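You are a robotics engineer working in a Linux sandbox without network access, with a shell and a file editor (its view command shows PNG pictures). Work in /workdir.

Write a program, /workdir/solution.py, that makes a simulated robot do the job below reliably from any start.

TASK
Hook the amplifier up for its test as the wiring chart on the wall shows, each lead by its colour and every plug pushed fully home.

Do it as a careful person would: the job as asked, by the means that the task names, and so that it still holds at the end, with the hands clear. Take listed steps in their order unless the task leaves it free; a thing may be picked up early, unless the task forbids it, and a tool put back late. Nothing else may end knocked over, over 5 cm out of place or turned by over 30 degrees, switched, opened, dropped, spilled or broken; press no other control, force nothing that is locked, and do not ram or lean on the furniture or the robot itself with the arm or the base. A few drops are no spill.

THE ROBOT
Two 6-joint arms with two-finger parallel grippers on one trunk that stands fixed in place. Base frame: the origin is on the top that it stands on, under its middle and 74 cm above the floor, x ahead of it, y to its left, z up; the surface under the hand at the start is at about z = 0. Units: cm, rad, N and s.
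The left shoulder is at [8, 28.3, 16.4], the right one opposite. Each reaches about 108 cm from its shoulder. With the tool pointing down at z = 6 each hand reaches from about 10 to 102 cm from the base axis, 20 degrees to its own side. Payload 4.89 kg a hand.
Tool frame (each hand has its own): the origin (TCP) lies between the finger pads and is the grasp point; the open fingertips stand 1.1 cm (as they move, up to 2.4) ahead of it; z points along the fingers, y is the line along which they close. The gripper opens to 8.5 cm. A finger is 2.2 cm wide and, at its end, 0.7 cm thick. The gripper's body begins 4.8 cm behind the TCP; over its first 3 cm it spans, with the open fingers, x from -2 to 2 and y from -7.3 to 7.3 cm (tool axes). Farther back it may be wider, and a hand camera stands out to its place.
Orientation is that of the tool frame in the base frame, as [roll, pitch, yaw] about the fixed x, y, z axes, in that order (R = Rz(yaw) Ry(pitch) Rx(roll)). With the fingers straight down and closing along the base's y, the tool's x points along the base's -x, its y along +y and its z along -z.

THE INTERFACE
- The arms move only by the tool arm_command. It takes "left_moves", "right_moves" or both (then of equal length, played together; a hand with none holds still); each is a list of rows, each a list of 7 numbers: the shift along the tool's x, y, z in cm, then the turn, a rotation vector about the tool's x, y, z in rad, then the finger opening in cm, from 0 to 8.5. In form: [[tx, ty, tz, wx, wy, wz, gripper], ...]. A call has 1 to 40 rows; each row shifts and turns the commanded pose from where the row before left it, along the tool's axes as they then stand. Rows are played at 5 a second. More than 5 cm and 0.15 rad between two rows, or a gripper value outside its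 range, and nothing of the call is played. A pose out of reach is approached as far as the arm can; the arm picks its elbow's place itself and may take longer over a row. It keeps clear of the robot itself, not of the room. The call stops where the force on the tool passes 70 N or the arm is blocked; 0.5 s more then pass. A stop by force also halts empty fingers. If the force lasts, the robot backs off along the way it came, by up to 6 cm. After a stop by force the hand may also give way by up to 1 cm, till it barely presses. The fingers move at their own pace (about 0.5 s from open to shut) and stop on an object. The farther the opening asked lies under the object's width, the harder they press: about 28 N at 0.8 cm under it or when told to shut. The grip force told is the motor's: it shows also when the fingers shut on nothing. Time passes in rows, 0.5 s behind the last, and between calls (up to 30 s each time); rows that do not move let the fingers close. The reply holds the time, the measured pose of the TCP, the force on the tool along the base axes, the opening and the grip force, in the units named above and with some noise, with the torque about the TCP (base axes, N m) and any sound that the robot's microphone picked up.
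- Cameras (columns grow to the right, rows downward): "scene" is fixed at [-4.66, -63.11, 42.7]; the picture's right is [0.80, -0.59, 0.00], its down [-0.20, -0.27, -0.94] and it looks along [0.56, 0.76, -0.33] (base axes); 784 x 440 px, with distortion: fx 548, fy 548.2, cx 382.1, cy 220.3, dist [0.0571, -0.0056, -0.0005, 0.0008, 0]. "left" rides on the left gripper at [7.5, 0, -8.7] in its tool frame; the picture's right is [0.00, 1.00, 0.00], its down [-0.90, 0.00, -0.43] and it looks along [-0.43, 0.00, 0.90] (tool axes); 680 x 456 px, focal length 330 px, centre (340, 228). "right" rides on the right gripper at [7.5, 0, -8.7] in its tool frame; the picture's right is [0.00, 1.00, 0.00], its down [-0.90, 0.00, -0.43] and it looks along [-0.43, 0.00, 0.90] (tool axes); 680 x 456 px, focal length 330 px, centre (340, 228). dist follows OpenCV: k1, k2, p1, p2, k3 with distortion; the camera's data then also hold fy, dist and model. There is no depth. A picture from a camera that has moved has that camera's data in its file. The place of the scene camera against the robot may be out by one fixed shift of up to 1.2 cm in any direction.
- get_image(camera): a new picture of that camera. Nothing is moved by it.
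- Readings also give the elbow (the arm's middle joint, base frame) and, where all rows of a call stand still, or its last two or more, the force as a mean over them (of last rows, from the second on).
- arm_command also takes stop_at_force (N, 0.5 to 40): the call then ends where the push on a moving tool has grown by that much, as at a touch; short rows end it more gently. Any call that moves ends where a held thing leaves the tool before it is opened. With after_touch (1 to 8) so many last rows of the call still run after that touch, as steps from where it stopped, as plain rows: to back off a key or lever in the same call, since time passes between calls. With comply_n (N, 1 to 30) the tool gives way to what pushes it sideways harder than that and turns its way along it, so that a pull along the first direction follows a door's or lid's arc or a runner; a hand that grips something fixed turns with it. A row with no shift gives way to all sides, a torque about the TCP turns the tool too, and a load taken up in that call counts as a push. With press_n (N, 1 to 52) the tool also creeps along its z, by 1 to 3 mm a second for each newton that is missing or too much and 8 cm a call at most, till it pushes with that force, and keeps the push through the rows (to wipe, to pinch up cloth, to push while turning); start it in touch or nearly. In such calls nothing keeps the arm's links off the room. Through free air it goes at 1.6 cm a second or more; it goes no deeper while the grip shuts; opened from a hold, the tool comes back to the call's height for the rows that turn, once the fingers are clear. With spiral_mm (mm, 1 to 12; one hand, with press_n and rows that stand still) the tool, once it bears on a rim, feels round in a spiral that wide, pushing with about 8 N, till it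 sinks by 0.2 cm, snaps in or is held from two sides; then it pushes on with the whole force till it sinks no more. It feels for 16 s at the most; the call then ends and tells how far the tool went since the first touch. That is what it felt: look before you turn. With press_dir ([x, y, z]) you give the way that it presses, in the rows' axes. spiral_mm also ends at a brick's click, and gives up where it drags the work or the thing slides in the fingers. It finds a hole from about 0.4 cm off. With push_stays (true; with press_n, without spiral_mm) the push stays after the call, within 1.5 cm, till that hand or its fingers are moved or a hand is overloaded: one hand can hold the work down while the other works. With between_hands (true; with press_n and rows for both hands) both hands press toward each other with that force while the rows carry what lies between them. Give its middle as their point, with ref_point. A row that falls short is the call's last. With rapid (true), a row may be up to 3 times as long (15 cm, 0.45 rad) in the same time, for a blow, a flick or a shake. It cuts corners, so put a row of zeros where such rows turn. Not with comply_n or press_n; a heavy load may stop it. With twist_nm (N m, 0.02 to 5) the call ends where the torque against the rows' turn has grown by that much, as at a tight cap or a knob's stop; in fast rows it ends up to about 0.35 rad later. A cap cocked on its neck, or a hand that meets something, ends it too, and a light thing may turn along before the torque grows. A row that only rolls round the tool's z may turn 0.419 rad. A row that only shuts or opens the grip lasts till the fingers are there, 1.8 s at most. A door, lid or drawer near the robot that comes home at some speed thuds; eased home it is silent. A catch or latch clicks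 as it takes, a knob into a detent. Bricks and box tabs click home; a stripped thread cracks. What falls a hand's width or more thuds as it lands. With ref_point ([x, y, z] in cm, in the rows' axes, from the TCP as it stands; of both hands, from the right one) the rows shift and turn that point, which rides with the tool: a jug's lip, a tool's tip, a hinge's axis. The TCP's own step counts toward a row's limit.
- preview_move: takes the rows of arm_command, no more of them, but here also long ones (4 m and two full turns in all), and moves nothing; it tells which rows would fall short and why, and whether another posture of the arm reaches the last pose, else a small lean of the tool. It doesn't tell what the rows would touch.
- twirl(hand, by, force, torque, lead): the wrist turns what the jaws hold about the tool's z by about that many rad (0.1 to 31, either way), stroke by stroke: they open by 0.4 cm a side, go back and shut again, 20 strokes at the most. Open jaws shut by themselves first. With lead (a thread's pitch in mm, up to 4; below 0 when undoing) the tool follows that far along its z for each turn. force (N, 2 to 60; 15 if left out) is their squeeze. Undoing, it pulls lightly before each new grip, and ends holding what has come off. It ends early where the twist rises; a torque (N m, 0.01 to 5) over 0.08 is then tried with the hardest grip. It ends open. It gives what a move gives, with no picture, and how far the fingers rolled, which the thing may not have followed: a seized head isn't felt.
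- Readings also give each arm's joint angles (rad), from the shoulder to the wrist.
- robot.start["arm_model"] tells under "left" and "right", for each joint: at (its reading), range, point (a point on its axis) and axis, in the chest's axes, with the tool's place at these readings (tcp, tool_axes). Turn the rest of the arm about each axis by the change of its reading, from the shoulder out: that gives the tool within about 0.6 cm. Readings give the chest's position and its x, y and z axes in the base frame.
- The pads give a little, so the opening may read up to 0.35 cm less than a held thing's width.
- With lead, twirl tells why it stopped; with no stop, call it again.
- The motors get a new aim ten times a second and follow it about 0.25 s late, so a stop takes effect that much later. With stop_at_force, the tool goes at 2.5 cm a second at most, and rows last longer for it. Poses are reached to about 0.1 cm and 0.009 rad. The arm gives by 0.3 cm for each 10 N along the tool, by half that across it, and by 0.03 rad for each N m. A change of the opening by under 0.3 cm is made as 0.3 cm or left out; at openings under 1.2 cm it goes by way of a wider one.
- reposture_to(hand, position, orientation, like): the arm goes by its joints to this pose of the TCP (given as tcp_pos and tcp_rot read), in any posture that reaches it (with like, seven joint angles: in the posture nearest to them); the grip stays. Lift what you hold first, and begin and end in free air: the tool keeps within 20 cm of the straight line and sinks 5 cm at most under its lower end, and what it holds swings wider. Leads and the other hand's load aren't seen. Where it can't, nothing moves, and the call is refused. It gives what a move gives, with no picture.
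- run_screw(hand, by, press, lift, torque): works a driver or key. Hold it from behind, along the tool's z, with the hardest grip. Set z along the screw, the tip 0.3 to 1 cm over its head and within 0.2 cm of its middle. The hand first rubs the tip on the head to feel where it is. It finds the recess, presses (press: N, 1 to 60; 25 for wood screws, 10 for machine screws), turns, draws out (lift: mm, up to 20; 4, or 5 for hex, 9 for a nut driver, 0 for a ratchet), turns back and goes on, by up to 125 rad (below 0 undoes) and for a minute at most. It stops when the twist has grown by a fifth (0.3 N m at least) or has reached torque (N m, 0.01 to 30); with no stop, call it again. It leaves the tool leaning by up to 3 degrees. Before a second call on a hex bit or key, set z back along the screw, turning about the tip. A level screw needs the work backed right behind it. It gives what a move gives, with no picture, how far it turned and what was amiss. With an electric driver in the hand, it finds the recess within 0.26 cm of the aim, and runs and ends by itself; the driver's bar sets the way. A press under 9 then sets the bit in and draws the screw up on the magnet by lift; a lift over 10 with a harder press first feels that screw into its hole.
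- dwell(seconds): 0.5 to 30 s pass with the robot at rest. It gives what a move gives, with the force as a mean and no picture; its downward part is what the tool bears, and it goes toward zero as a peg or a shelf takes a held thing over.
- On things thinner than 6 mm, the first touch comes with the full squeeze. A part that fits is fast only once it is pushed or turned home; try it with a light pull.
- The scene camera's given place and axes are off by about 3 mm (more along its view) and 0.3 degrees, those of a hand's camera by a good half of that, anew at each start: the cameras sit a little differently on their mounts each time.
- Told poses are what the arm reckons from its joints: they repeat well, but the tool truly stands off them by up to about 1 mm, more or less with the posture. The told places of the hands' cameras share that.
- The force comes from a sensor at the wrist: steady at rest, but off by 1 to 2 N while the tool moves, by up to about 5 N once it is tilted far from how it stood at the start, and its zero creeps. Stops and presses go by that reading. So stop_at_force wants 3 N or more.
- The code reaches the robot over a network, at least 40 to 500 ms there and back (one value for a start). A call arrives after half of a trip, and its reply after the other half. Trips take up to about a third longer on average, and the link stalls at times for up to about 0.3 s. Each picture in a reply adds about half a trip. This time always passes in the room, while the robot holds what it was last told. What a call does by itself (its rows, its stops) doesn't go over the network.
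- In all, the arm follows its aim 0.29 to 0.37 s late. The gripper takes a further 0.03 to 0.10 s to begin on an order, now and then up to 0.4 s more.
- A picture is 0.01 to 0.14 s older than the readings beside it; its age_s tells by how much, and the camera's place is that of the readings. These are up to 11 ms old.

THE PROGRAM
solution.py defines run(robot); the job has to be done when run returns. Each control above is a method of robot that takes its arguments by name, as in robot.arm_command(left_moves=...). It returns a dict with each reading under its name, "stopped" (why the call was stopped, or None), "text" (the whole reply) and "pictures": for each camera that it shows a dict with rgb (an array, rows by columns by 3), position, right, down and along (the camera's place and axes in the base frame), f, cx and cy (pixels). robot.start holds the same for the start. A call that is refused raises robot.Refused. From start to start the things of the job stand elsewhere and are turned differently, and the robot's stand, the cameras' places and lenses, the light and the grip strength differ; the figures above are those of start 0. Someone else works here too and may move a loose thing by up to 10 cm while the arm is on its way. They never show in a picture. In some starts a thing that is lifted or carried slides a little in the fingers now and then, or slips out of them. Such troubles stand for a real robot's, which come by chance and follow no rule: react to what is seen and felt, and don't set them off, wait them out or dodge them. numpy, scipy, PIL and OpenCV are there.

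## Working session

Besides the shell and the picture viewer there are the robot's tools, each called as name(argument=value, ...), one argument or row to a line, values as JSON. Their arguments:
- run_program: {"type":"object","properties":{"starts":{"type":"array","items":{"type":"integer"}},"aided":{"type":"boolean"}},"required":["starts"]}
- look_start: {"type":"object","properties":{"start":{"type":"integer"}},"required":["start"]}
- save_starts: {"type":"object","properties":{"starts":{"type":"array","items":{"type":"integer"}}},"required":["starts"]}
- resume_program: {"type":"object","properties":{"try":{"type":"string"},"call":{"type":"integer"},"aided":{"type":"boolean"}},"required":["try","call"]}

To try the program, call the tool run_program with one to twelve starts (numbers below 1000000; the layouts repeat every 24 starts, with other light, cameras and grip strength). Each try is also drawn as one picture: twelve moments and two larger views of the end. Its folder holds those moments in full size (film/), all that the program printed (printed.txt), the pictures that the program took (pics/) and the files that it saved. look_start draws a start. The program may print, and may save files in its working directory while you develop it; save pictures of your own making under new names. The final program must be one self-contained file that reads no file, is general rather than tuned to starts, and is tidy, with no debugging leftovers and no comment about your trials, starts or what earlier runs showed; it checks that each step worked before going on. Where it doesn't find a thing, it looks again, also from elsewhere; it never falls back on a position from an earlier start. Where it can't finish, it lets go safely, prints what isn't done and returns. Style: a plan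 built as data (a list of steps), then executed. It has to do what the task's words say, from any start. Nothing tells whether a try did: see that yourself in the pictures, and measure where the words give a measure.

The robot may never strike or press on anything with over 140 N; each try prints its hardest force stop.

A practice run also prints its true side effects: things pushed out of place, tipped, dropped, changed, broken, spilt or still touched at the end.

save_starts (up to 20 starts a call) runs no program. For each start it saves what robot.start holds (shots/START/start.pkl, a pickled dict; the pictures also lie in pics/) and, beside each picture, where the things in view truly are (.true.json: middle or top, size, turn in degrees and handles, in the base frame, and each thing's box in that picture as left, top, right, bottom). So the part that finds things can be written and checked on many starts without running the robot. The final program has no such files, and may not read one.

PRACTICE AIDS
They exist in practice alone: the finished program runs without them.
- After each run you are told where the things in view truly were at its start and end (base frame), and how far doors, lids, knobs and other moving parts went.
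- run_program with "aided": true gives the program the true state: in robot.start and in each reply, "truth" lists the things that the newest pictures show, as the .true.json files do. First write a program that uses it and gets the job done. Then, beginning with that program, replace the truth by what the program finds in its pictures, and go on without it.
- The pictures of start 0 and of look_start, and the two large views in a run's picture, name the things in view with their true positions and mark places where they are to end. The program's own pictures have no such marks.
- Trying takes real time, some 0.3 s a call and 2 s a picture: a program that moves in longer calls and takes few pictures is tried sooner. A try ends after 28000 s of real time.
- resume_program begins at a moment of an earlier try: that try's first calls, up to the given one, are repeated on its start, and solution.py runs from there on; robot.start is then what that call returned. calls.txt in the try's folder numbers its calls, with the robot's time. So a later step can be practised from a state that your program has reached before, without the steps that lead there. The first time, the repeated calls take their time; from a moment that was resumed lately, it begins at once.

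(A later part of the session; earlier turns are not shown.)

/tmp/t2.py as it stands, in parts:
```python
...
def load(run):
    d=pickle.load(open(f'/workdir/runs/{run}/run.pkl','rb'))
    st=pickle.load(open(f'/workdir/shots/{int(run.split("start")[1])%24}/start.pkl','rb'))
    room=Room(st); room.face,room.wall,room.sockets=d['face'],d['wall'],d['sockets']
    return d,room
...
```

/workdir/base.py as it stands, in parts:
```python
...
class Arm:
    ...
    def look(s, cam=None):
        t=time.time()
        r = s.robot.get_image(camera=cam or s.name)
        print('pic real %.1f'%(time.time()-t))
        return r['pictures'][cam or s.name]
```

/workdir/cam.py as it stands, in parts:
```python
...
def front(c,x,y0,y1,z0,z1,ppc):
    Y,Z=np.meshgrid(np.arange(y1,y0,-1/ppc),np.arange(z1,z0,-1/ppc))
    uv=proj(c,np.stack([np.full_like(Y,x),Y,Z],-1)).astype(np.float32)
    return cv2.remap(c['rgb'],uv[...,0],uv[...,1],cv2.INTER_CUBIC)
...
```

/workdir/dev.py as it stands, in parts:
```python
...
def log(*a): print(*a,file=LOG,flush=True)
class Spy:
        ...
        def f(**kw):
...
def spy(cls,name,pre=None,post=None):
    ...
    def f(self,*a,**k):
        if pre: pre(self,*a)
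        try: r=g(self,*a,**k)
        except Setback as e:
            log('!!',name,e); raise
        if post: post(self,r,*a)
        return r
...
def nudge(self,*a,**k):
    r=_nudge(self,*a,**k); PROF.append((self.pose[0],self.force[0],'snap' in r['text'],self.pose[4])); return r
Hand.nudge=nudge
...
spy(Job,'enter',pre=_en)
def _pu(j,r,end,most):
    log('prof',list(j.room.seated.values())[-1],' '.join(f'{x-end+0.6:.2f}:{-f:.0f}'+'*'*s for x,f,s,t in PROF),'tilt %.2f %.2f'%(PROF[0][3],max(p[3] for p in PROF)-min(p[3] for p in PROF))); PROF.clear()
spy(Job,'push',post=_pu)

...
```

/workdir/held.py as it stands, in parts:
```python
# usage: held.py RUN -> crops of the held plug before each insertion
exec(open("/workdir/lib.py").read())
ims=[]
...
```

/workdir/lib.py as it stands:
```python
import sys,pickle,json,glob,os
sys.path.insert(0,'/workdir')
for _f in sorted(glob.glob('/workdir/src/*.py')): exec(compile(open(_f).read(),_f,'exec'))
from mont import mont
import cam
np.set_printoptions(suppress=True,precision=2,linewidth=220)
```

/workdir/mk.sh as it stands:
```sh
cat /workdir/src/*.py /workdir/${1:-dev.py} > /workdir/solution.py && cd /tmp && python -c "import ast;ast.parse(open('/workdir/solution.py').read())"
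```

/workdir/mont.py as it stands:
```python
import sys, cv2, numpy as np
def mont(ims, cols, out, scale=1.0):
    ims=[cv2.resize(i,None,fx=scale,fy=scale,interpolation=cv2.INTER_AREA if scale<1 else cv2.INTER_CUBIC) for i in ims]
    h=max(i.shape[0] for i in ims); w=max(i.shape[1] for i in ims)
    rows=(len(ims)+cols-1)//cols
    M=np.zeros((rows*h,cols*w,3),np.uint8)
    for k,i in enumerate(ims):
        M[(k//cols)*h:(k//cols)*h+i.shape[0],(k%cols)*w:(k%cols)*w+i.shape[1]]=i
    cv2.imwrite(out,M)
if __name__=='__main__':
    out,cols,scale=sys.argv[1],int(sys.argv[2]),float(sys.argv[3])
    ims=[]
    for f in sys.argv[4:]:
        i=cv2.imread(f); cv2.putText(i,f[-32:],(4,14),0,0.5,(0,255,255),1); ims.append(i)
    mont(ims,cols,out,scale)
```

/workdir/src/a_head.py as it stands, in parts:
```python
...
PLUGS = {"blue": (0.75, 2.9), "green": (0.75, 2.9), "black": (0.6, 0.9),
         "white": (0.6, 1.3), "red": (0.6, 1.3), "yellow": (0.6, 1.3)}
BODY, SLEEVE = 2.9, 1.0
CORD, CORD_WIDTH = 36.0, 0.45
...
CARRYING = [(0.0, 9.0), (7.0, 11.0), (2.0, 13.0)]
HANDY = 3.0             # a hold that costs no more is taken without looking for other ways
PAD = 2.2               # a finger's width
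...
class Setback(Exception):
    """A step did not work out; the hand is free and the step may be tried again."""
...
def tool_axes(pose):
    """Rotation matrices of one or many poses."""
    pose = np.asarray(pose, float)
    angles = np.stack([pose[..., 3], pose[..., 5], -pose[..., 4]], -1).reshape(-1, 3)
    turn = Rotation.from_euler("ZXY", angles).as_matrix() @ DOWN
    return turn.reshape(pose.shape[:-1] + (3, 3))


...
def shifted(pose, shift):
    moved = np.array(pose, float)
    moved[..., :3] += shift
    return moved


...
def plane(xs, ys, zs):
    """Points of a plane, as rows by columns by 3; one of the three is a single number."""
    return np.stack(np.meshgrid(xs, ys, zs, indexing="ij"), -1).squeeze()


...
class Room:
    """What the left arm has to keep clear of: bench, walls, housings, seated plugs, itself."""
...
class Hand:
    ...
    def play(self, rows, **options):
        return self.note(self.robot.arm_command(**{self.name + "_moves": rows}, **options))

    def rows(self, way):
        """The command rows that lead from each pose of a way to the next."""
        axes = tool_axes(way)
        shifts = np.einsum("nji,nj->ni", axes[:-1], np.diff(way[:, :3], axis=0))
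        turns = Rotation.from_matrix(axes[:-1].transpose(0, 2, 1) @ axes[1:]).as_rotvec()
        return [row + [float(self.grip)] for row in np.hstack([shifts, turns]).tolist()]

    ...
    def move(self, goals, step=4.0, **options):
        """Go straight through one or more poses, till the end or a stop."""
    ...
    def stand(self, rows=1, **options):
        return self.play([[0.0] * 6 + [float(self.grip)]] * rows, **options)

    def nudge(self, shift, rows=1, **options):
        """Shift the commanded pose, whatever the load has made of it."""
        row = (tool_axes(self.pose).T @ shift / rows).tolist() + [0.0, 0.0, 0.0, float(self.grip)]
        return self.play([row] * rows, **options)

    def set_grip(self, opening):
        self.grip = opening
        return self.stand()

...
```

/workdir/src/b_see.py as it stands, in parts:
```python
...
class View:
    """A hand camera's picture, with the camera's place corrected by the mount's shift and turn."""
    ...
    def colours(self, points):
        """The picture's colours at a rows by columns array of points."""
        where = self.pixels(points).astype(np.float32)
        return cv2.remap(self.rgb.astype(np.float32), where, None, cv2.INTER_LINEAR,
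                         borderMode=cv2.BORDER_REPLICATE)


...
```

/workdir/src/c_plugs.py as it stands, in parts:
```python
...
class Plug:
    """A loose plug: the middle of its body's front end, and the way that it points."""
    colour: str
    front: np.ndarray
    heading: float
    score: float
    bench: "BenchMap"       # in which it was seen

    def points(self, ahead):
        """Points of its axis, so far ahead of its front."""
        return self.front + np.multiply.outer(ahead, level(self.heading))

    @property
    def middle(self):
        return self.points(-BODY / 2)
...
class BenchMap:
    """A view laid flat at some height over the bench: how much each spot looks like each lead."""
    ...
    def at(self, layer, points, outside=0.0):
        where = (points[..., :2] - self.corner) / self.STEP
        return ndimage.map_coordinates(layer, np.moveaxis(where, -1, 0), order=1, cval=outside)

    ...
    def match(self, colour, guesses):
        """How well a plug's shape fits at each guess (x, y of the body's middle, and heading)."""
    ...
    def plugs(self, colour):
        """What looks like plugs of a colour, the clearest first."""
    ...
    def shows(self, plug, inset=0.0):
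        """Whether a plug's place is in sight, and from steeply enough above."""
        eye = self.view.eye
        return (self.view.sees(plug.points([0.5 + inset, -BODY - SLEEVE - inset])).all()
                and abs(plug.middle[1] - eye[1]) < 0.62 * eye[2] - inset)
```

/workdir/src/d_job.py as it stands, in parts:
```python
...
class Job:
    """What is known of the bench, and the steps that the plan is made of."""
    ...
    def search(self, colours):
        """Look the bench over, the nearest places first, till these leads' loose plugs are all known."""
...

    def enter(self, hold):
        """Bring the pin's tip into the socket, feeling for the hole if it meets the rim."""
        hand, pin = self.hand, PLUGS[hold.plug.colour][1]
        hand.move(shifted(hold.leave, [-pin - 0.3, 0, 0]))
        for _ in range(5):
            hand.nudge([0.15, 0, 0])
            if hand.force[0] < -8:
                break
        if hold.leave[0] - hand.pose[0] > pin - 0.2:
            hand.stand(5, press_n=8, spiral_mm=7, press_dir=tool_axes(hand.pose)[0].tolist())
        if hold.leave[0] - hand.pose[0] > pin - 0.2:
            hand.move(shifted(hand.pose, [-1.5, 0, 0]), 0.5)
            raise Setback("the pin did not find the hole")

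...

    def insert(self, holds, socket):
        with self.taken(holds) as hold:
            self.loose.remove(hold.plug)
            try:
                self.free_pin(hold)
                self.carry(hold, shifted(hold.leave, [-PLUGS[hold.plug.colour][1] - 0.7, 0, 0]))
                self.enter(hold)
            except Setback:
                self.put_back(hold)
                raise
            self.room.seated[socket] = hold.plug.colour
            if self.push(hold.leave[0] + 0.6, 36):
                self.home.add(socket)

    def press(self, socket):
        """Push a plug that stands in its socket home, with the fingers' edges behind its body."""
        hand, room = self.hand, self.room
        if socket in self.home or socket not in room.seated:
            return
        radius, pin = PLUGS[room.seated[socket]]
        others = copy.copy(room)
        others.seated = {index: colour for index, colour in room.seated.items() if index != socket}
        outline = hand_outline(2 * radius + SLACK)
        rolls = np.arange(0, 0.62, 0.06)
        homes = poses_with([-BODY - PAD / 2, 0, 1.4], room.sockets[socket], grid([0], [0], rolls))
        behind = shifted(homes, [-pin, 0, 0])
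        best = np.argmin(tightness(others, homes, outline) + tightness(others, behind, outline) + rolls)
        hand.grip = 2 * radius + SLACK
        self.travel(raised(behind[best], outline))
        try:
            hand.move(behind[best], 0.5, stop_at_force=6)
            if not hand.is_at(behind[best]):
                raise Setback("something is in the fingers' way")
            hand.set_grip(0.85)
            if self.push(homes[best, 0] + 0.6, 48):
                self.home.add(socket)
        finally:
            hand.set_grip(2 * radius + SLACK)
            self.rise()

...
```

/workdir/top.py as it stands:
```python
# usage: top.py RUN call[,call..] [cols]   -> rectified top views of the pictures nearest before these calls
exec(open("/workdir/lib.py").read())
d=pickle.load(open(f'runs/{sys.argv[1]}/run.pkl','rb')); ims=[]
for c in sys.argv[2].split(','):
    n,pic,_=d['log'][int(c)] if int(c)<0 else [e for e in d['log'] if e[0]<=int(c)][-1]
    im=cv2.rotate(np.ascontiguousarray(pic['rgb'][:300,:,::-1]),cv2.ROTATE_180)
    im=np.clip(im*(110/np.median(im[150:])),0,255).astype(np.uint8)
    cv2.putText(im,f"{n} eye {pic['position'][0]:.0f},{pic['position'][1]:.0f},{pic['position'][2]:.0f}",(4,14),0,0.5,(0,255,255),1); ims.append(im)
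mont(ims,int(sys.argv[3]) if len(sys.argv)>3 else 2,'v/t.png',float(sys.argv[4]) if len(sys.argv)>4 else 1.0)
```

```bash
cd /workdir; python - <<'EOF'
s=open('/workdir/src/a_head.py').read()
old=s[s.index("    def nudge("):s.index("    def set_grip")]
new='''    def nudge(self, shift, angles=None):
        """Shift the commanded pose, and make up for what a load has turned the hand from these angles."""
        goal = np.concatenate([self.pose[:3] + shift, self.pose[3:] if angles is None else angles])
        return self.play(self.rows(np.array([self.pose, goal])))

'''
s=s.replace(old,new)
s=s.replace("HANDY = 3.0 ","GIVE = np.array([0.0, 0.014, 0.022])     # cm for each N of sideways force on a plug going in\nHANDY = 3.0 ")
open('/workdir/src/a_head.py','w').write(s)
s=open('/workdir/src/d_job.py').read()
old=s[s.index("    def enter("):s.index("    def insert(")]
new='''    def advance(self, step, free, angles):
        """A step toward the socket that gives way to the sideways load and keeps the hand's angles."""
        hand = self.hand
        return hand.nudge([step, 0, 0] + GIVE * (hand.force - free), (angles + hand.pose[3:]) / 2)

    def enter(self, hold):
        """Bring the pin's tip into the socket, feeling for the hole if it meets the rim."""
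        hand, pin = self.hand, PLUGS[hold.plug.colour][1]
        hand.move(shifted(hold.leave, [-pin - 0.3, 0, 0]))
        free = hand.force
        for _ in range(12):
            self.advance(0.15, free, hold.leave[3:])
            if hold.leave[0] - hand.pose[0] < pin - 0.55:
                return free
            if free[0] - hand.force[0] > (9 if pin > 1 else 15):
                break
        reply = hand.stand(5, press_n=8, spiral_mm=7, press_dir=tool_axes(hand.pose)[0].tolist())
        if "it sank" not in reply["text"]:
            hand.move(shifted(hand.pose, [-1.5, 0, 0]), 0.5)
            raise Setback("the pin did not find the hole")
        return free

    def push(self, home, free, most):
        """Push on to a pose or a little beyond, with no more than a force; tell whether the plug snapped in."""
        hand = self.hand
        for _ in range(30):
            snapped = "snap" in self.advance(0.2 * (hand.force[0] > -most), free, home[3:])["text"]
            if snapped or hand.pose[0] > home[0] + 0.6:
                break
        if snapped:
            self.advance(0.15, free, home[3:])
        self.advance(0.02 * min(hand.force[0], 0), free, home[3:])
        return snapped

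'''
s=s.replace(old,new)
s=s.replace("                self.enter(hold)\n","                free = self.enter(hold)\n").replace("self.push(hold.leave[0] + 0.6, 36)","self.push(hold.leave, free, 34)").replace("self.push(homes[best, 0] + 0.6, 48)","self.push(homes[best], hand.force, 42)")
open('/workdir/src/d_job.py','w').write(s)
d=open('/workdir/dev.py').read()
d=d.replace("PROF.append((self.pose[0],self.force[0],'snap' in r['text'],self.pose[4]))","PROF.append((self.pose[0],self.force,'snap' in r['text'],self.pose[4]))")
old=d[d.index("def _pu("):d.index("spy(Job,'push'")]
d=d.replace(old,'''def _pu(j,r,home,*a):
    log('prof',list(j.room.seated.values())[-1],' '.join(f'{x-home[0]:.2f}:{-f[0]:.0f}'+'*'*s+f':{f[1]:.0f},{f[2]:.0f}' for x,f,s,t in PROF),'tilt %.2f %.2f'%(PROF[0][3],max(p[3] for p in PROF)-min(p[3] for p in PROF))); PROF.clear()
''')
open('/workdir/dev.py','w').write(d)
open('/workdir/res.py','w').write('''
CH=['blue','white','red','blue','white','red','black','yellow','green','black','yellow','green']
def resumed(robot,run,seated):
    d=pickle.load(open(f'/workdir/runs/{run}/run.pkl','rb'))
    st=pickle.load(open(f'/workdir/shots/{int(run.split("start")[1])%24}/start.pkl','rb'))
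    for k in ('arm_model','chest position'): robot.start.setdefault(k,st[k])
    r=Spy(robot); job=Job(r); job.mount=d['mount']; room=job.room
    room.face,room.wall,room.sockets=d['face'],d['wall'],d['sockets']; job.chart=CH
    room.seated={i:CH[i] for i in seated}; job.hand.grip=round(job.hand.opening,1); job.order=list(PLUGS)
    return job
''')
EOF
cat > exp.py <<'EOF'
def run(robot):
    if robot.start['left_tcp_pos'][1]>40: job=resumed(robot,'011_start19',[9,6,4,1]); s=1
    else: job=resumed(robot,'011_start13',[8,11,9,6,4,1,3,0,2,5]); s=5
    job.press(s); print(job.home); print(*[l for l in open('log.txt') if l.startswith('prof')])
EOF
cat dev.py res.py exp.py > /tmp/tail.py; cp /tmp/tail.py tail.py; sh mk.sh tail.py
```

```text
(no output)
```

resume_program(
  try="011_start19",
  call=185,
)

```text
start 19: the program ran to its end; ended at 302 s after 18 calls; force stops 0; side effects: none; picture: runs/012_start19/film.png
truly, at the start (base frame, cm): blue patch lead middle [27.0, 31.4, 0.6]; blue plug middle [33.4, 40.6, 0.8], turned 126.0 degrees; blue plug middle [39.3, 36.9, 0.7], turned 122.0 degrees; white patch lead middle [25.4, 50.7, 0.3]; white plug middle [36.7, 52.2, 0.6], turned 85.0 degrees; white plug middle [36.3, 47.4, 0.6], turned 85.0 degrees; red patch lead middle [27.4, 7.6, 0.3]; red plug middle [37.6, 12.7, 0.6], turned 104.0 degrees; red plug middle [38.8, 8.1, 0.6], turned 104.0 degrees; black patch lead middle [26.8, 28.5, 0.3]; black plug middle [37.5, 24.7, 0.6], turned 57.0 degrees; black plug middle [34.6, 20.7, 0.6], turned 58.0 degrees; yellow patch lead middle [30.6, -15.1, 0.3]; yellow plug middle [40.9, -10.2, 0.6], turned 103.0 degrees; yellow plug middle [42.0, -14.9, 0.6], turned 103.0 degrees;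 green patch lead middle [26.1, -4.6, 0.3]
truly, at the end (base frame, cm): blue patch lead middle [29.9, 29.1, 0.4]; blue plug middle [40.2, 33.0, 0.8], turned 108.0 degrees; blue plug middle [39.2, 36.8, 0.8], turned 133.0 degrees; white patch lead middle [35.6, 35.9, 2.0]; white plug middle [46.2, 44.3, 4.0], turned 91.0 degrees; white plug middle [46.2, 27.7, 4.0], turned 90.0 degrees; red patch lead middle [27.4, 7.6, 0.3]; red plug middle [37.6, 12.7, 0.6], turned 104.0 degrees; red plug middle [38.8, 8.1, 0.6], turned 104.0 degrees; black patch lead middle [35.6, 9.6, 2.0]; black plug middle [46.0, 18.1, 3.9], turned 89.0 degrees; black plug middle [46.0, 1.1, 4.0], turned 90.0 degrees; green patch lead middle [26.1, -4.6, 0.3]; green plug middle [37.8, -0.9, 0.8], turned 96.0 degrees; green plug middle [38.3, -5.7, 0.8], turned 96.0 degrees; supply leaflet middle [65.0, -67.5, 22.1], turned -90.0 degrees
{1}
prof white -1.15:1:0,-0 -0.91:1:0,-0 -0.68:1:0,-0 -0.54:0:0,-0 -0.42:5:-1,0 -0.39:12:-0,2 -0.35:17:-1,1 -0.34:24:-0,2 -0.32:28:-0,1 0.08:21*:0,-1 0.09:27:2,3 0.05:10:-1,-2 tilt 0.00 0.02
```

resume_program(
  try="011_start13",
  call=497,
)

```text
start 13: the program ran to its end; ended at 625 s after 19 calls; force stops 0; side effects: none; picture: runs/013_start13/film.png
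truly, at the start (base frame, cm): blue patch lead middle [23.8, 41.5, 0.3]; blue plug middle [34.9, 46.5, 0.8], turned 103.0 degrees; blue plug middle [36.0, 41.8, 0.8], turned 103.0 degrees; white patch lead middle [25.3, 54.0, 0.3]; white plug middle [36.2, 57.5, 0.6], turned 96.0 degrees; white plug middle [36.6, 52.7, 0.6], turned 96.0 degrees; red patch lead middle [18.5, 20.2, 0.3]; red plug middle [29.3, 23.8, 0.6], turned 97.0 degrees; red plug middle [29.9, 19.0, 0.6], turned 97.0 degrees; black patch lead middle [25.5, 27.4, 0.3]; black plug middle [35.2, 31.2, 0.6], turned 113.0 degrees; black plug middle [37.1, 26.9, 0.6], turned 113.0 degrees; yellow patch lead middle [16.8, -3.1, 0.3]; yellow plug middle [28.2, -2.4, 0.6], turned 81.0 degrees; yellow plug middle [27.5, -7.1, 0.6], turned 81.0 degrees; green patch lead middle [18.6, 5.0, 0.3]
truly, at the end (base frame, cm): blue patch lead middle [31.1, 47.5, 2.0]; blue plug middle [42.0, 57.7, 4.0], turned 90.0 degrees; blue plug middle [42.0, 37.5, 4.0], turned 90.0 degrees; white patch lead middle [30.7, 41.2, 1.9]; white plug middle [41.2, 49.3, 4.0], turned 90.0 degrees; white plug middle [41.2, 32.7, 4.0], turned 90.0 degrees; red patch lead middle [33.5, 32.8, 3.0]; red plug middle [41.2, 27.9, 4.0], turned -89.0 degrees; red plug middle [41.2, 44.3, 4.0], turned 90.0 degrees; black patch lead middle [32.8, 19.1, 2.7]; black plug middle [41.0, 23.1, 4.0], turned 90.0 degrees; black plug middle [40.9, 6.2, 4.0], turned 88.0 degrees; yellow patch lead middle [14.9, -4.6, 0.3]; yellow plug middle [24.7, -2.4, 0.6], turned 87.0 degrees; green plug middle [42.0, -12.3, 4.0], turned 90.0 degrees; supply leaflet middle [60.0, -62.5, 22.1], turned -90.0 degrees
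{5}
prof red -1.12:1:1,0 -0.95:1:1,1 -0.71:2:0,1 -0.59:4:1,1 -0.53:7:0,1 -0.44:12:1,2 -0.46:17:0,3 -0.42:23:1,4 -0.35:29:1,5 -0.33:34:-1,5 0.21:24*:1,5 0.23:28:1,3 0.18:11:0,-2 tilt -0.01 0.02
```

```bash
cd /workdir; cat > ev.sh <<'EOF'
# key events of a run (only what is not routine)
python - "$@" <<'PY'
import sys,re
for run in sys.argv[1].split(','):
    print('##',run); out=[]
    for l in open(f'/workdir/runs/{run}/log.txt'):
        l=l.rstrip()
        if l.startswith('note'): out.append(re.sub(r"[',()]",'',l[5:]))
        elif l.startswith('take'):
            m=re.match(r'take (\w+)( \d+)? \[(\d+)\] (\S+) cost (\S+) clut (\S+) ang (.*) at (.*) to (.*)',l)
            if m[1]=='insert' and float(m[5])<2 and len(sys.argv)<3: out.append(f'{m[2].strip()}@{m[3]}')
            else: out.append(f"\n  {m[1]}{m[2] or ''}@{m[3]} {m[4]} c{m[5]}/{m[6]} "+re.sub(r'\.? +',' ',m[7]+('' if m[1]=='insert' else m[8]+m[9])))
        elif l.startswith('!!') and not l.startswith('!! connect the'): out.append('\n  '+l)
        elif 'spiral' in l: out.append('sp' if 'it sank' in l else '\n  '+l[:260])
        elif 'stopped in' in l: out.append('STOP'+re.sub(r' +',' ',re.search(r'\[\d+\]',l)[0]+re.search(r'F \[.*?\]',l)[0][2:]))
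        elif 'preview' in l: out.append('pv')
    print(' '.join(out))
PY
EOF
sh ev.sh 011_start0,011_start7,011_start3,011_start5,011_start19; grep -c pic runs/011_start*/log.txt
```

```text
## 011_start0
order black white blue red yellow green 
  aside@47 green(41.7,-2.8,8;0.85) c0.3/0.00 [8 5 0.][39.7 -3.1][40.8 -0.2] 
  aside@61 red(39.2,10.8,24;0.80) c0.5/0.00 [24 5 0.][37.4 10 ][41.8 9.5] 9@75 6@101 
  aside@139 blue(33.8,33.0,-1;0.84) c1.1/0.22 [-24 0 0.][32.3 33.1][35.4 31.7] 
  aside@154 blue(33.8,28.2,-6;0.84) c0.7/0.00 [-6 5 0.][31.8 28.4][29.8 21.3] 4@169 1@200 0@238 3@275 2@323 5@353 sp 7@393 10@426 8@459 11@497
## 011_start7
order green black blue white red yellow 8@125 11@165 
  aside@252 red(40.5,28.5,14;0.80) c0.3/0.00 [14 5 0.][38.5 28 ][37.8 30.9] 9@266 6@294 3@575 0@617 
  drag@665 white(32.0,52.4,-6;0.50) c6.1/1.74 [ -3 -11 0.][27.1 53 ][20.6 60.5] 
  insert 4@697 white(25.7,59.0,-7;0.81) c4.9/0.63 [-7 5 -4.] 1@726 2@765 
  insert 5@794 red(41.1,24.0,-61;0.79) c2.7/0.00 [-72 10 9.] 7@833 10@862
## 011_start3
order green black blue white red yellow 8@47 11@87 
  aside@135 red(43.2,12.0,-27;0.79) c0.4/0.00 [-27 5 0.][41.4 12.9][40.7 16.1] 9@149 6@176 
  aside@214 white(36.3,44.2,16;0.79) c3.5/0.08 [ 4 0 13.][34.6 43.2][37.9 36.1] 
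  aside@228 blue(36.3,33.6,-23;0.83) c4.6/0.51 [-23 5 0.][34.8 34.2][35.1 32.1] STOP[232][-0.1, -0.7, 2.9] STOP[238][0.2, 0.7, -0.3] 0@246 3@284 4@333 1@366 2@404 5@434 7@476 10@510
## 011_start5
order black white blue red green yellow 
  aside@47 green(35.5,-2.3,2;0.84) c0.8/0.00 [2 5 0.][33.5 -2.4][ 33.7 -10.8] 9@62 6@89 
  aside@126 blue(36.6,40.1,6;0.85) c0.9/0.00 [6 5 4.][34.7 39.8][34.7 31.6] 
  insert 4@141 white(36.0,43.8,6;0.81) c2.1/0.06 [6 5 9.] 
  insert 1@170 white(36.4,49.2,60;0.82) c2.4/0.01 [71 19 0.] sp 0@209 3@249 sp 2@294 5@325 sp 
  aside@362 yellow(27.5,-11.5,-25;0.79) c1.5/0.18 [-25 5 0.][ 26 -10.8][ 24 -19.3] 8@377 11@419 sp 7@454 10@486 sp
## 011_start19
order black white blue red green yellow 9@47 6@74 
  aside@110 blue(33.6,41.2,47;0.85) c2.0/0.00 [47 0 0.][32.4 39.9][38.9 32.3] 4@124 1@155 press 1 0@217 
  aside@257 blue(41.3,30.3,-28;0.85) c7.5/0.71 [-28 5 0.][39.9 31.1][40.1 33.1] 3@275 sp 2@314 5@351 sp 
  aside@387 yellow(43.1,-14.4,13;0.82) c0.6/0.00 [13 5 0.][ 41.2 -14.9][ 40.7 -20.3] 8@401 11@443 7@484 10@521
runs/011_start0/log.txt:64
runs/011_start13/log.txt:69
runs/011_start19/log.txt:65
runs/011_start3/log.txt:65
runs/011_start5/log.txt:64
runs/011_start7/log.txt:190
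```

```bash
cd /workdir; grep -E '^(loose|==)' runs/011_start7/log.txt | sed -n '1,8p' | cut -c1-260; grep -E '^(loose|==|  \[[0-9]+\] pic)' runs/011_start7/log.txt | tr '\n' ' ' | sed 's/==/\n/g' | awk '{print $1,$2,$5, gsub(/pic/,"")}' | tr '\n' ';'; python top.py 011_start7 29,574,616,664,696,725,793,-2 2 1
```

```text
loose green(38.2,14.2,13;0.85) green(39.5,9.6,14;0.84) black(42.0,39.3,-11;0.81) black(40.9,34.6,-11;0.80) red(40.5,28.4,13;0.80) red(41.6,23.8,13;0.80)
loose green(38.4,14.3,14;0.86) green(39.6,9.6,15;0.84) yellow(30.8,3.9,-13;0.65) yellow(29.8,-0.8,-15;0.61)
loose blue(41.1,51.6,-29;0.84) blue(38.8,47.5,-28;0.84) black(40.9,34.6,-13;0.78) black(42.0,39.3,-13;0.77) white(31.8,54.7,2;0.82)
loose white(31.8,54.7,1;0.81)
loose 
loose yellow(30.0,-0.8,-15;0.80) yellow(30.9,3.9,-13;0.80)
loose yellow(29.9,-0.8,-14;0.76) yellow(30.8,4.0,-11;0.67)
loose 
[2] pic [8] 25;clear_way green 74 16;connect green 122 2;connect green 162 2;clear_way black 201 17;connect black 263 2;connect black 291 2;clear_way blue 320 84;connect blue 572 2;connect blue 614 2;clear_way white 653 3;connect white 662 10;connect white 723 2;clear_way red 753 3;connect red 762 2;connect red 791 2;clear_way yellow 821 3;connect yellow 830 2;connect yellow 859 9;
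```

View /workdir/v/t.png

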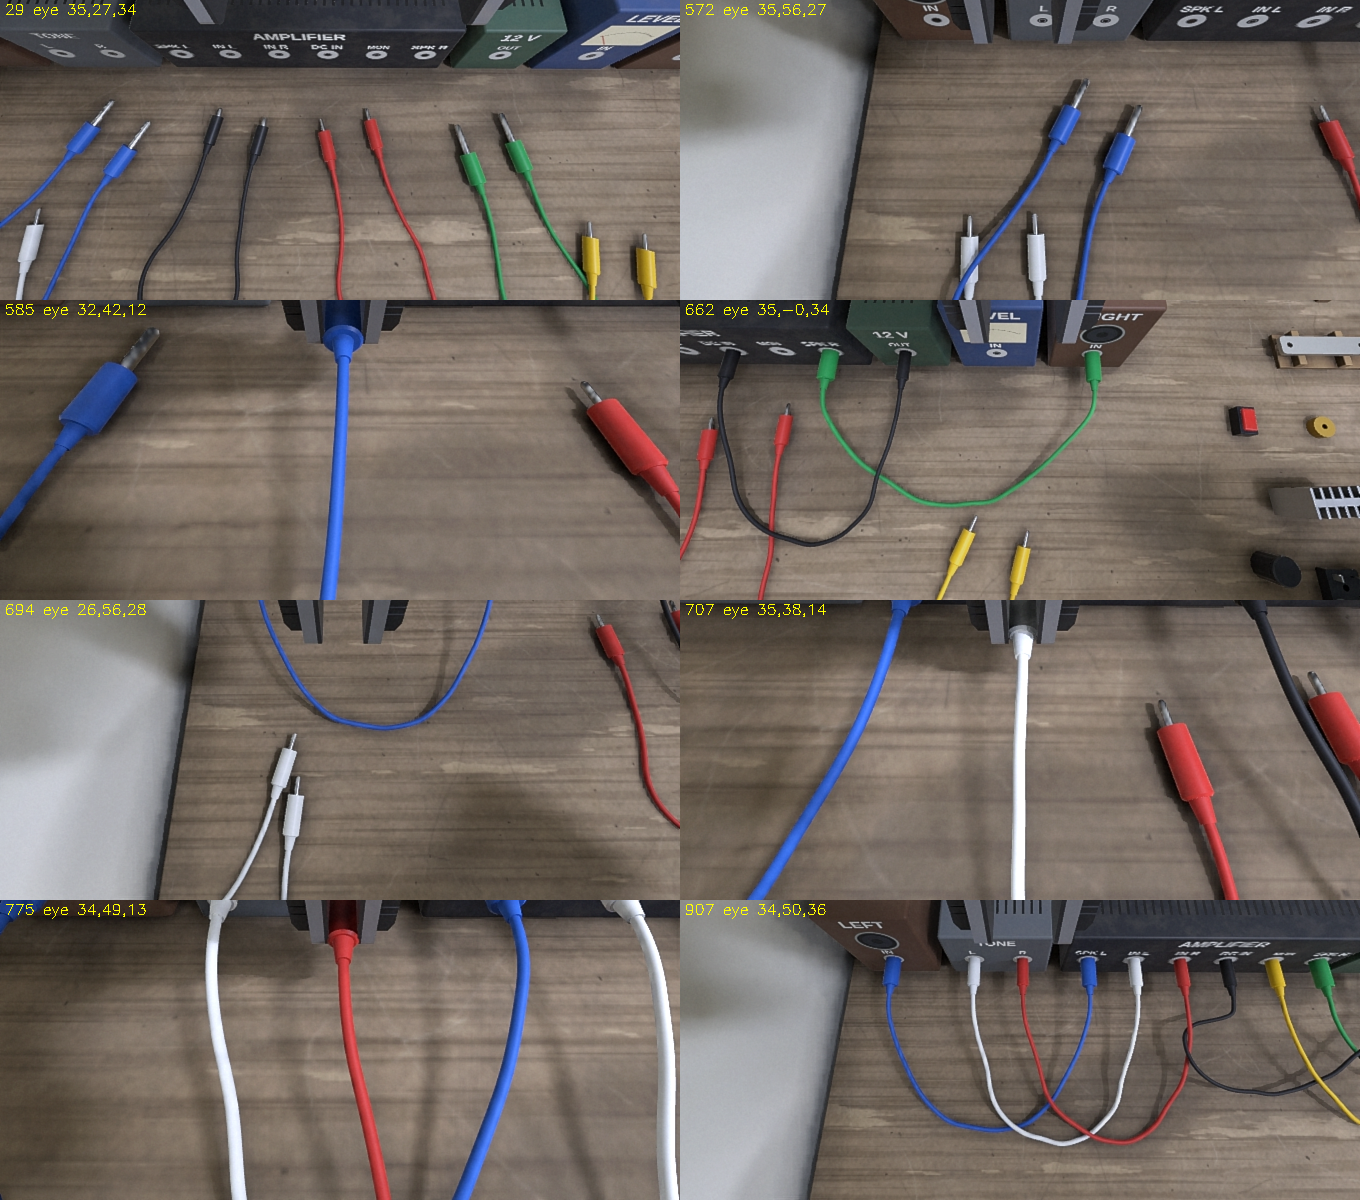

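```bash
cd /workdir; cat > look.py <<'EOF'
# usage: look.py RUN:call,call RUN:call ... [-c cols] [-s scale]  -> flat views of the pictures before these calls, with detections
exec(open("/workdir/lib.py").read())
def load(run):
    d=pickle.load(open(f'/workdir/runs/{run}/run.pkl','rb'))
    st=pickle.load(open(f'/workdir/shots/{int(run.split("start")[1])%24}/start.pkl','rb'))
    room=Room(st); room.face,room.wall,room.sockets=d['face'],d['wall'],d['sockets']
    return d,room
def pic(d,c): return d['log'][c] if c<0 else [e for e in d['log'] if e[0]<=c][-1]
if __name__=='__main__':
  a=sys.argv[1:]; cols=int(a[a.index('-c')+1]) if '-c' in a else 3; sc=float(a[a.index('-s')+1]) if '-s' in a else 1
  ims=[]
  for arg in a:
    if ':' not in arg: continue
    run,calls=arg.split(':'); d,room=load(run)
    for c in calls.split(','):
        n,p,_=pic(d,int(c)); v=View(p,d['mount'])
        im=np.ascontiguousarray(p['rgb'][:290,:,::-1]); im=np.clip(im*(110/np.median(im[:200])),0,255).astype(np.uint8)
        if '-d' in a:
            b=BenchMap(v,room)
            for col in PLUGS:
                for q in b.plugs(col):
                    print(n,col,q.front[:2],'%.0f %.2f'%(np.degrees(q.heading),q.score),b.shows(q))
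        if '-w' not in a: im=im[:,120:560]
        im=cv2.rotate(np.ascontiguousarray(im),cv2.ROTATE_180)
        cv2.putText(im,f"{run[9:]}:{n} eye {v.eye[0]:.0f},{v.eye[1]:.0f},{v.eye[2]:.0f}",(4,14),0,0.5,(0,255,255),1); ims.append(im)
  mont(ims,cols,'v/t.png',sc)
EOF
python look.py 011_start13:160,175,398,430,452,470 011_start3:228 011_start19:257 011_start7:665
```

```text
(no output)
```

View /workdir/v/t.png

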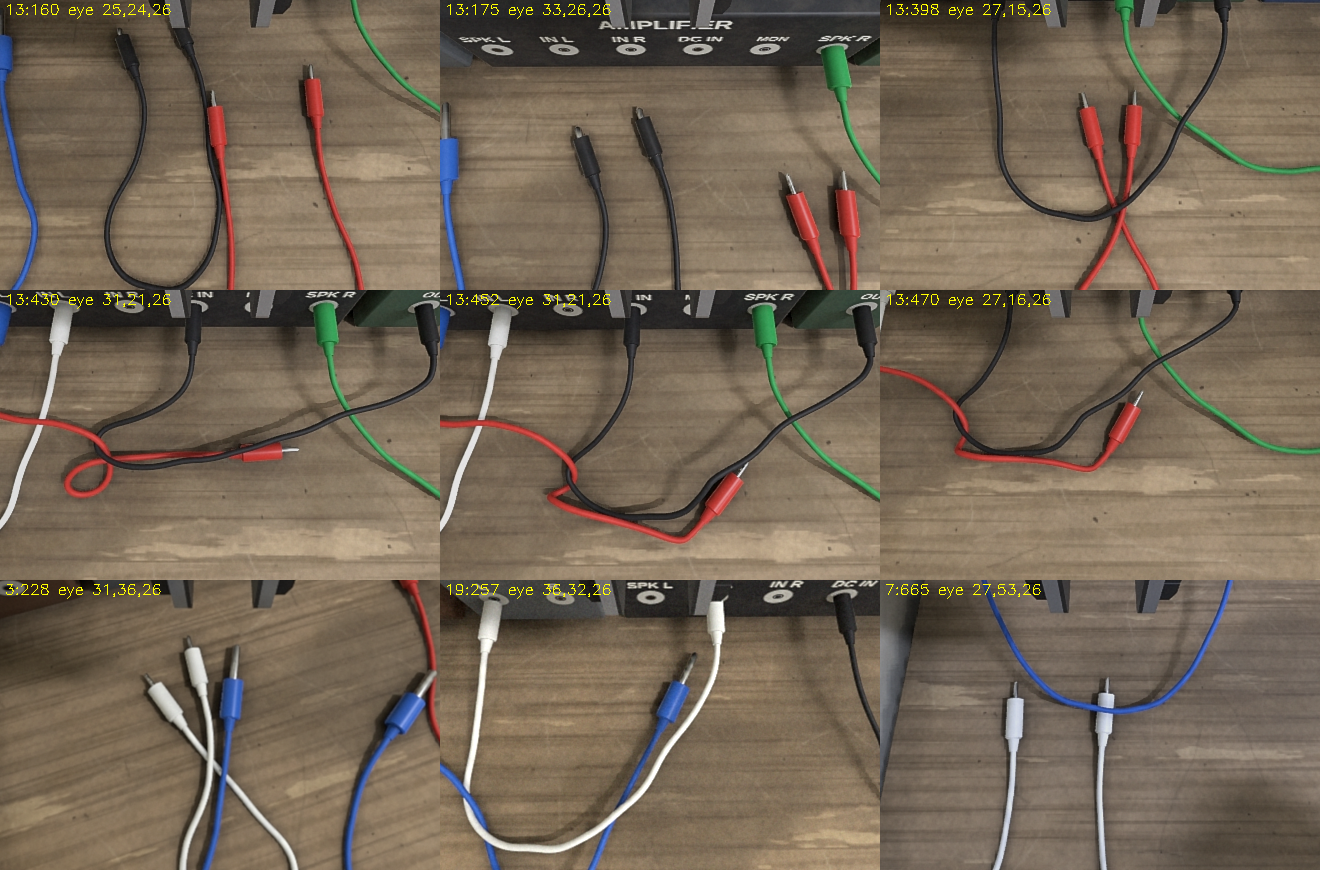

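```bash
cd /workdir; cat > /tmp/so.py <<'EOF'
__name__='x'
exec(open("/workdir/look.py").read())
CH=['blue','white','red','blue','white','red','black','yellow','green','black','yellow','green']
def standoff(self,colour,centre):
    radius,pin=PLUGS[colour]
    xs=np.arange(-BODY-pin-2.5,-0.9,0.04)
    strip=self.at(self.likeness[colour],centre+plane(xs,np.arange(-1.1,1.11,0.05),0.0))
    widths=0.05*strip.sum(1)
    gaps=np.arange(-0.4,pin,0.04)
    ahead=xs+gaps[:,None]
    shape=2*np.interp(ahead,[-BODY-SLEEVE-0.1,-BODY-SLEEVE+0.1,-BODY-0.1,-BODY+0.1],[CORD_WIDTH/2,0.3,0.42,radius])
    w=(ahead>-BODY-SLEEVE-0.7)&(ahead<-0.9)
    err=widths-shape; off=(err*w).sum(1)/w.sum(1)
    miss=(np.abs(err-off[:,None].clip(-0.15,0.25))*w).sum(1)/w.sum(1)
    b=np.argmin(miss)
    return gaps[b],miss[b],off[b]
ims=[]
for s in (0,7,3,13,5,19):
    d,room=load(f'011_start{s}'); out=[]
    maps=[BenchMap(View(p,d['mount']),room,room.sockets[0,2]) for n,p,_ in d['log'][-7:-2]]
    for i,c in enumerate(room.sockets):
        m=min(maps,key=lambda m:abs(m.view.eye[1]-c[1]))
        g,miss,off=standoff(m,CH[i],c)
        out.append(f'{CH[i][:3]} {g:.2f}/{miss:.2f}/{off:.2f}')
        pts=c+plane(np.arange(0.5,-7,-0.05),np.arange(1.5,-1.5,-0.05),0.0)
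        im=np.clip(m.view.colours(pts),0,255).astype(np.uint8)[...,::-1]
        lk=np.repeat((m.at(m.likeness[CH[i]],pts)*255).astype(np.uint8)[...,None],3,2)
        ims.append(np.hstack([im,lk]))
    print(s,' '.join(out)); print('   eyes',[m.view.eye.round(0).tolist() for m in maps][:2],room.face)
mont(ims,12,'v/t.png',1)
EOF
python /tmp/so.py
```

```text
Traceback (most recent call last):
  File "/tmp/so.py", line 2, in <module>
    exec(open("/workdir/look.py").read())
    ~~~~^^^^^^^^^^^^^^^^^^^^^^^^^^^^^^^^^
  File "<string>", line 2, in <module>
  File "<string>", line 3, in <module>
  File "/workdir/src/c_plugs.py", line 3, in <module>
    @dataclass(eq=False)
     ~~~~~~~~~^^^^^^^^^^
AttributeError: 'NoneType' object has no attribute '__dict__'. Did you mean: '__dir__'?
```

View /workdir/v/t.png

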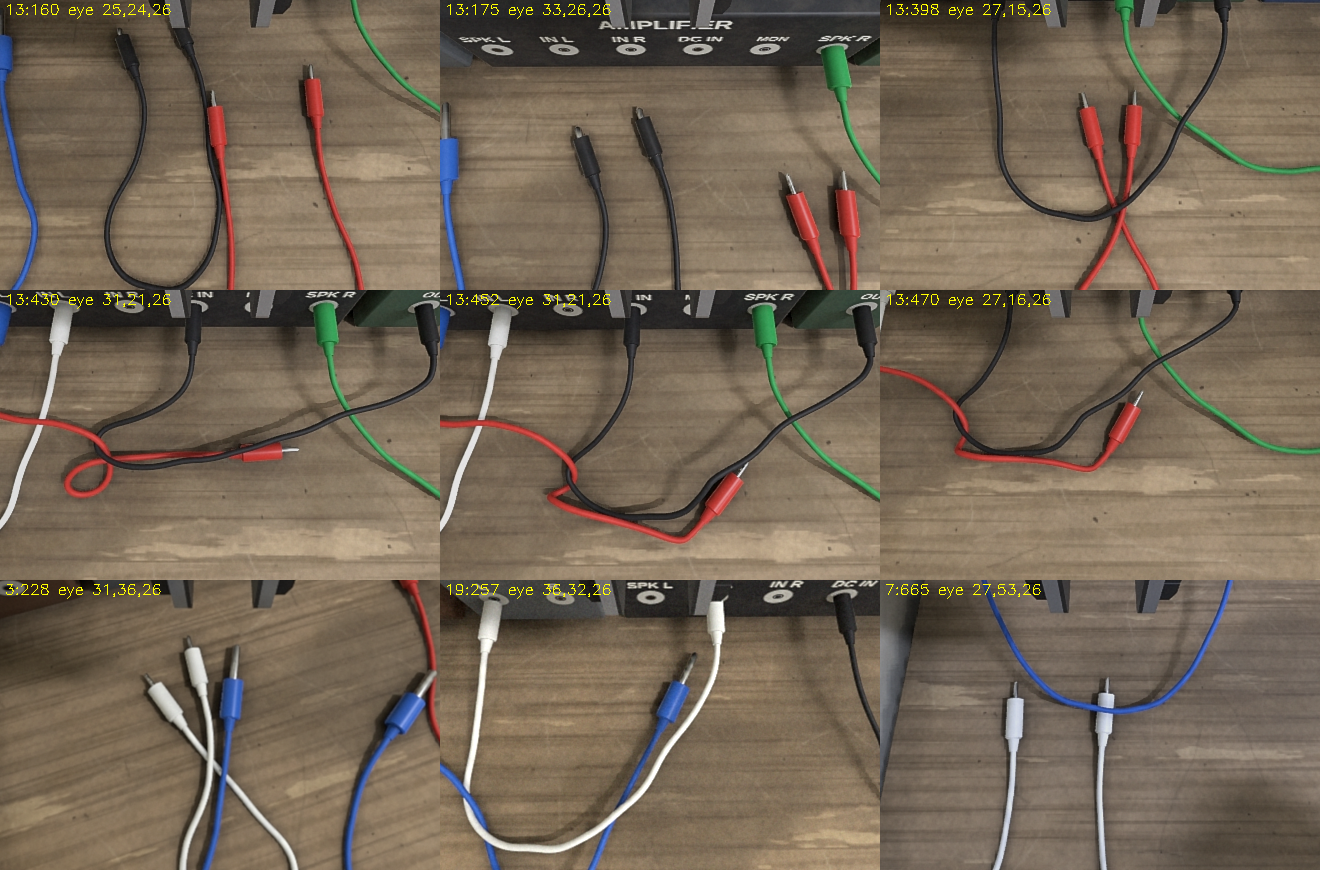

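```bash
cd /workdir; sed -i 's/    bench: "BenchMap"       # in which it was seen/    bench: object           # the map in which it was seen/' src/c_plugs.py; python /tmp/so.py
```

```text
0 blu -0.04/0.04/-0.03 whi -0.04/0.02/-0.03 red -0.04/0.02/-0.08 blu -0.00/0.02/-0.13 whi 0.04/0.02/-0.04 red -0.12/0.03/-0.03 bla -0.24/0.06/-0.19 yel -0.04/0.03/-0.11 gre -0.04/0.02/-0.09 bla -0.16/0.06/-0.20 yel -0.12/0.04/0.08 gre -0.04/0.02/-0.13
   eyes [[43.0, 39.0, 28.0], [44.0, 27.0, 28.0]] 47.40057670835702
7 blu -0.08/0.01/-0.06 whi -0.04/0.03/-0.08 red -0.12/0.02/-0.03 blu -0.04/0.01/-0.11 whi -0.00/0.02/-0.06 red -0.16/0.02/-0.03 bla -0.12/0.03/-0.18 yel -0.04/0.03/-0.10 gre -0.08/0.02/-0.07 bla -0.08/0.02/-0.17 yel -0.12/0.03/0.03 gre -0.08/0.02/-0.11
   eyes [[44.0, 57.0, 28.0], [44.0, 43.0, 28.0]] 47.41578349361223
3 blu -0.04/0.05/-0.01 whi -0.00/0.02/-0.05 red -0.12/0.03/-0.05 blu -0.04/0.02/-0.11 whi 0.04/0.03/-0.09 red -0.12/0.03/-0.03 bla -0.24/0.05/-0.19 yel -0.12/0.05/-0.06 gre -0.04/0.03/-0.03 bla -0.16/0.05/-0.20 yel -0.08/0.04/0.04 gre -0.12/0.02/-0.12
   eyes [[43.0, 40.0, 28.0], [44.0, 28.0, 28.0]] 47.27814704818271
13 blu -0.04/0.05/0.02 whi -0.00/0.01/-0.06 red -0.08/0.02/-0.04 blu -0.04/0.01/-0.08 whi 0.04/0.04/-0.11 red 0.48/0.03/-0.08 bla -0.08/0.04/-0.18 yel -0.12/0.05/-0.19 gre -0.00/0.03/-0.04 bla -0.00/0.03/-0.17 yel -0.00/0.02/0.04 gre -0.04/0.02/-0.08
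   eyes [[39.0, 49.0, 27.0], [39.0, 37.0, 28.0]] 42.20381557808905
5 blu -0.08/0.05/-0.00 whi -0.00/0.02/-0.03 red -0.12/0.03/-0.07 blu 0.04/0.01/-0.10 whi 0.04/0.05/-0.12 red -0.12/0.03/-0.02 bla -0.20/0.08/-0.21 yel -0.08/0.04/-0.04 gre -0.00/0.03/-0.03 bla -0.16/0.05/-0.19 yel 0.04/0.03/0.05 gre -0.08/0.02/-0.13
   eyes [[38.0, 40.0, 28.0], [39.0, 28.0, 28.0]] 42.23496738351998
19 blu -0.08/0.04/-0.01 whi 0.36/0.02/-0.03 red -0.04/0.02/-0.06 blu -0.04/0.01/-0.08 whi -0.00/0.04/-0.10 red -0.04/0.02/-0.04 bla -0.16/0.04/-0.18 yel -0.00/0.04/-0.05 gre -0.04/0.02/-0.05 bla -0.20/0.06/-0.19 yel -0.04/0.03/0.04 gre -0.04/0.02/-0.10
   eyes [[43.0, 44.0, 28.0], [44.0, 33.0, 28.0]] 47.29346147578327
```

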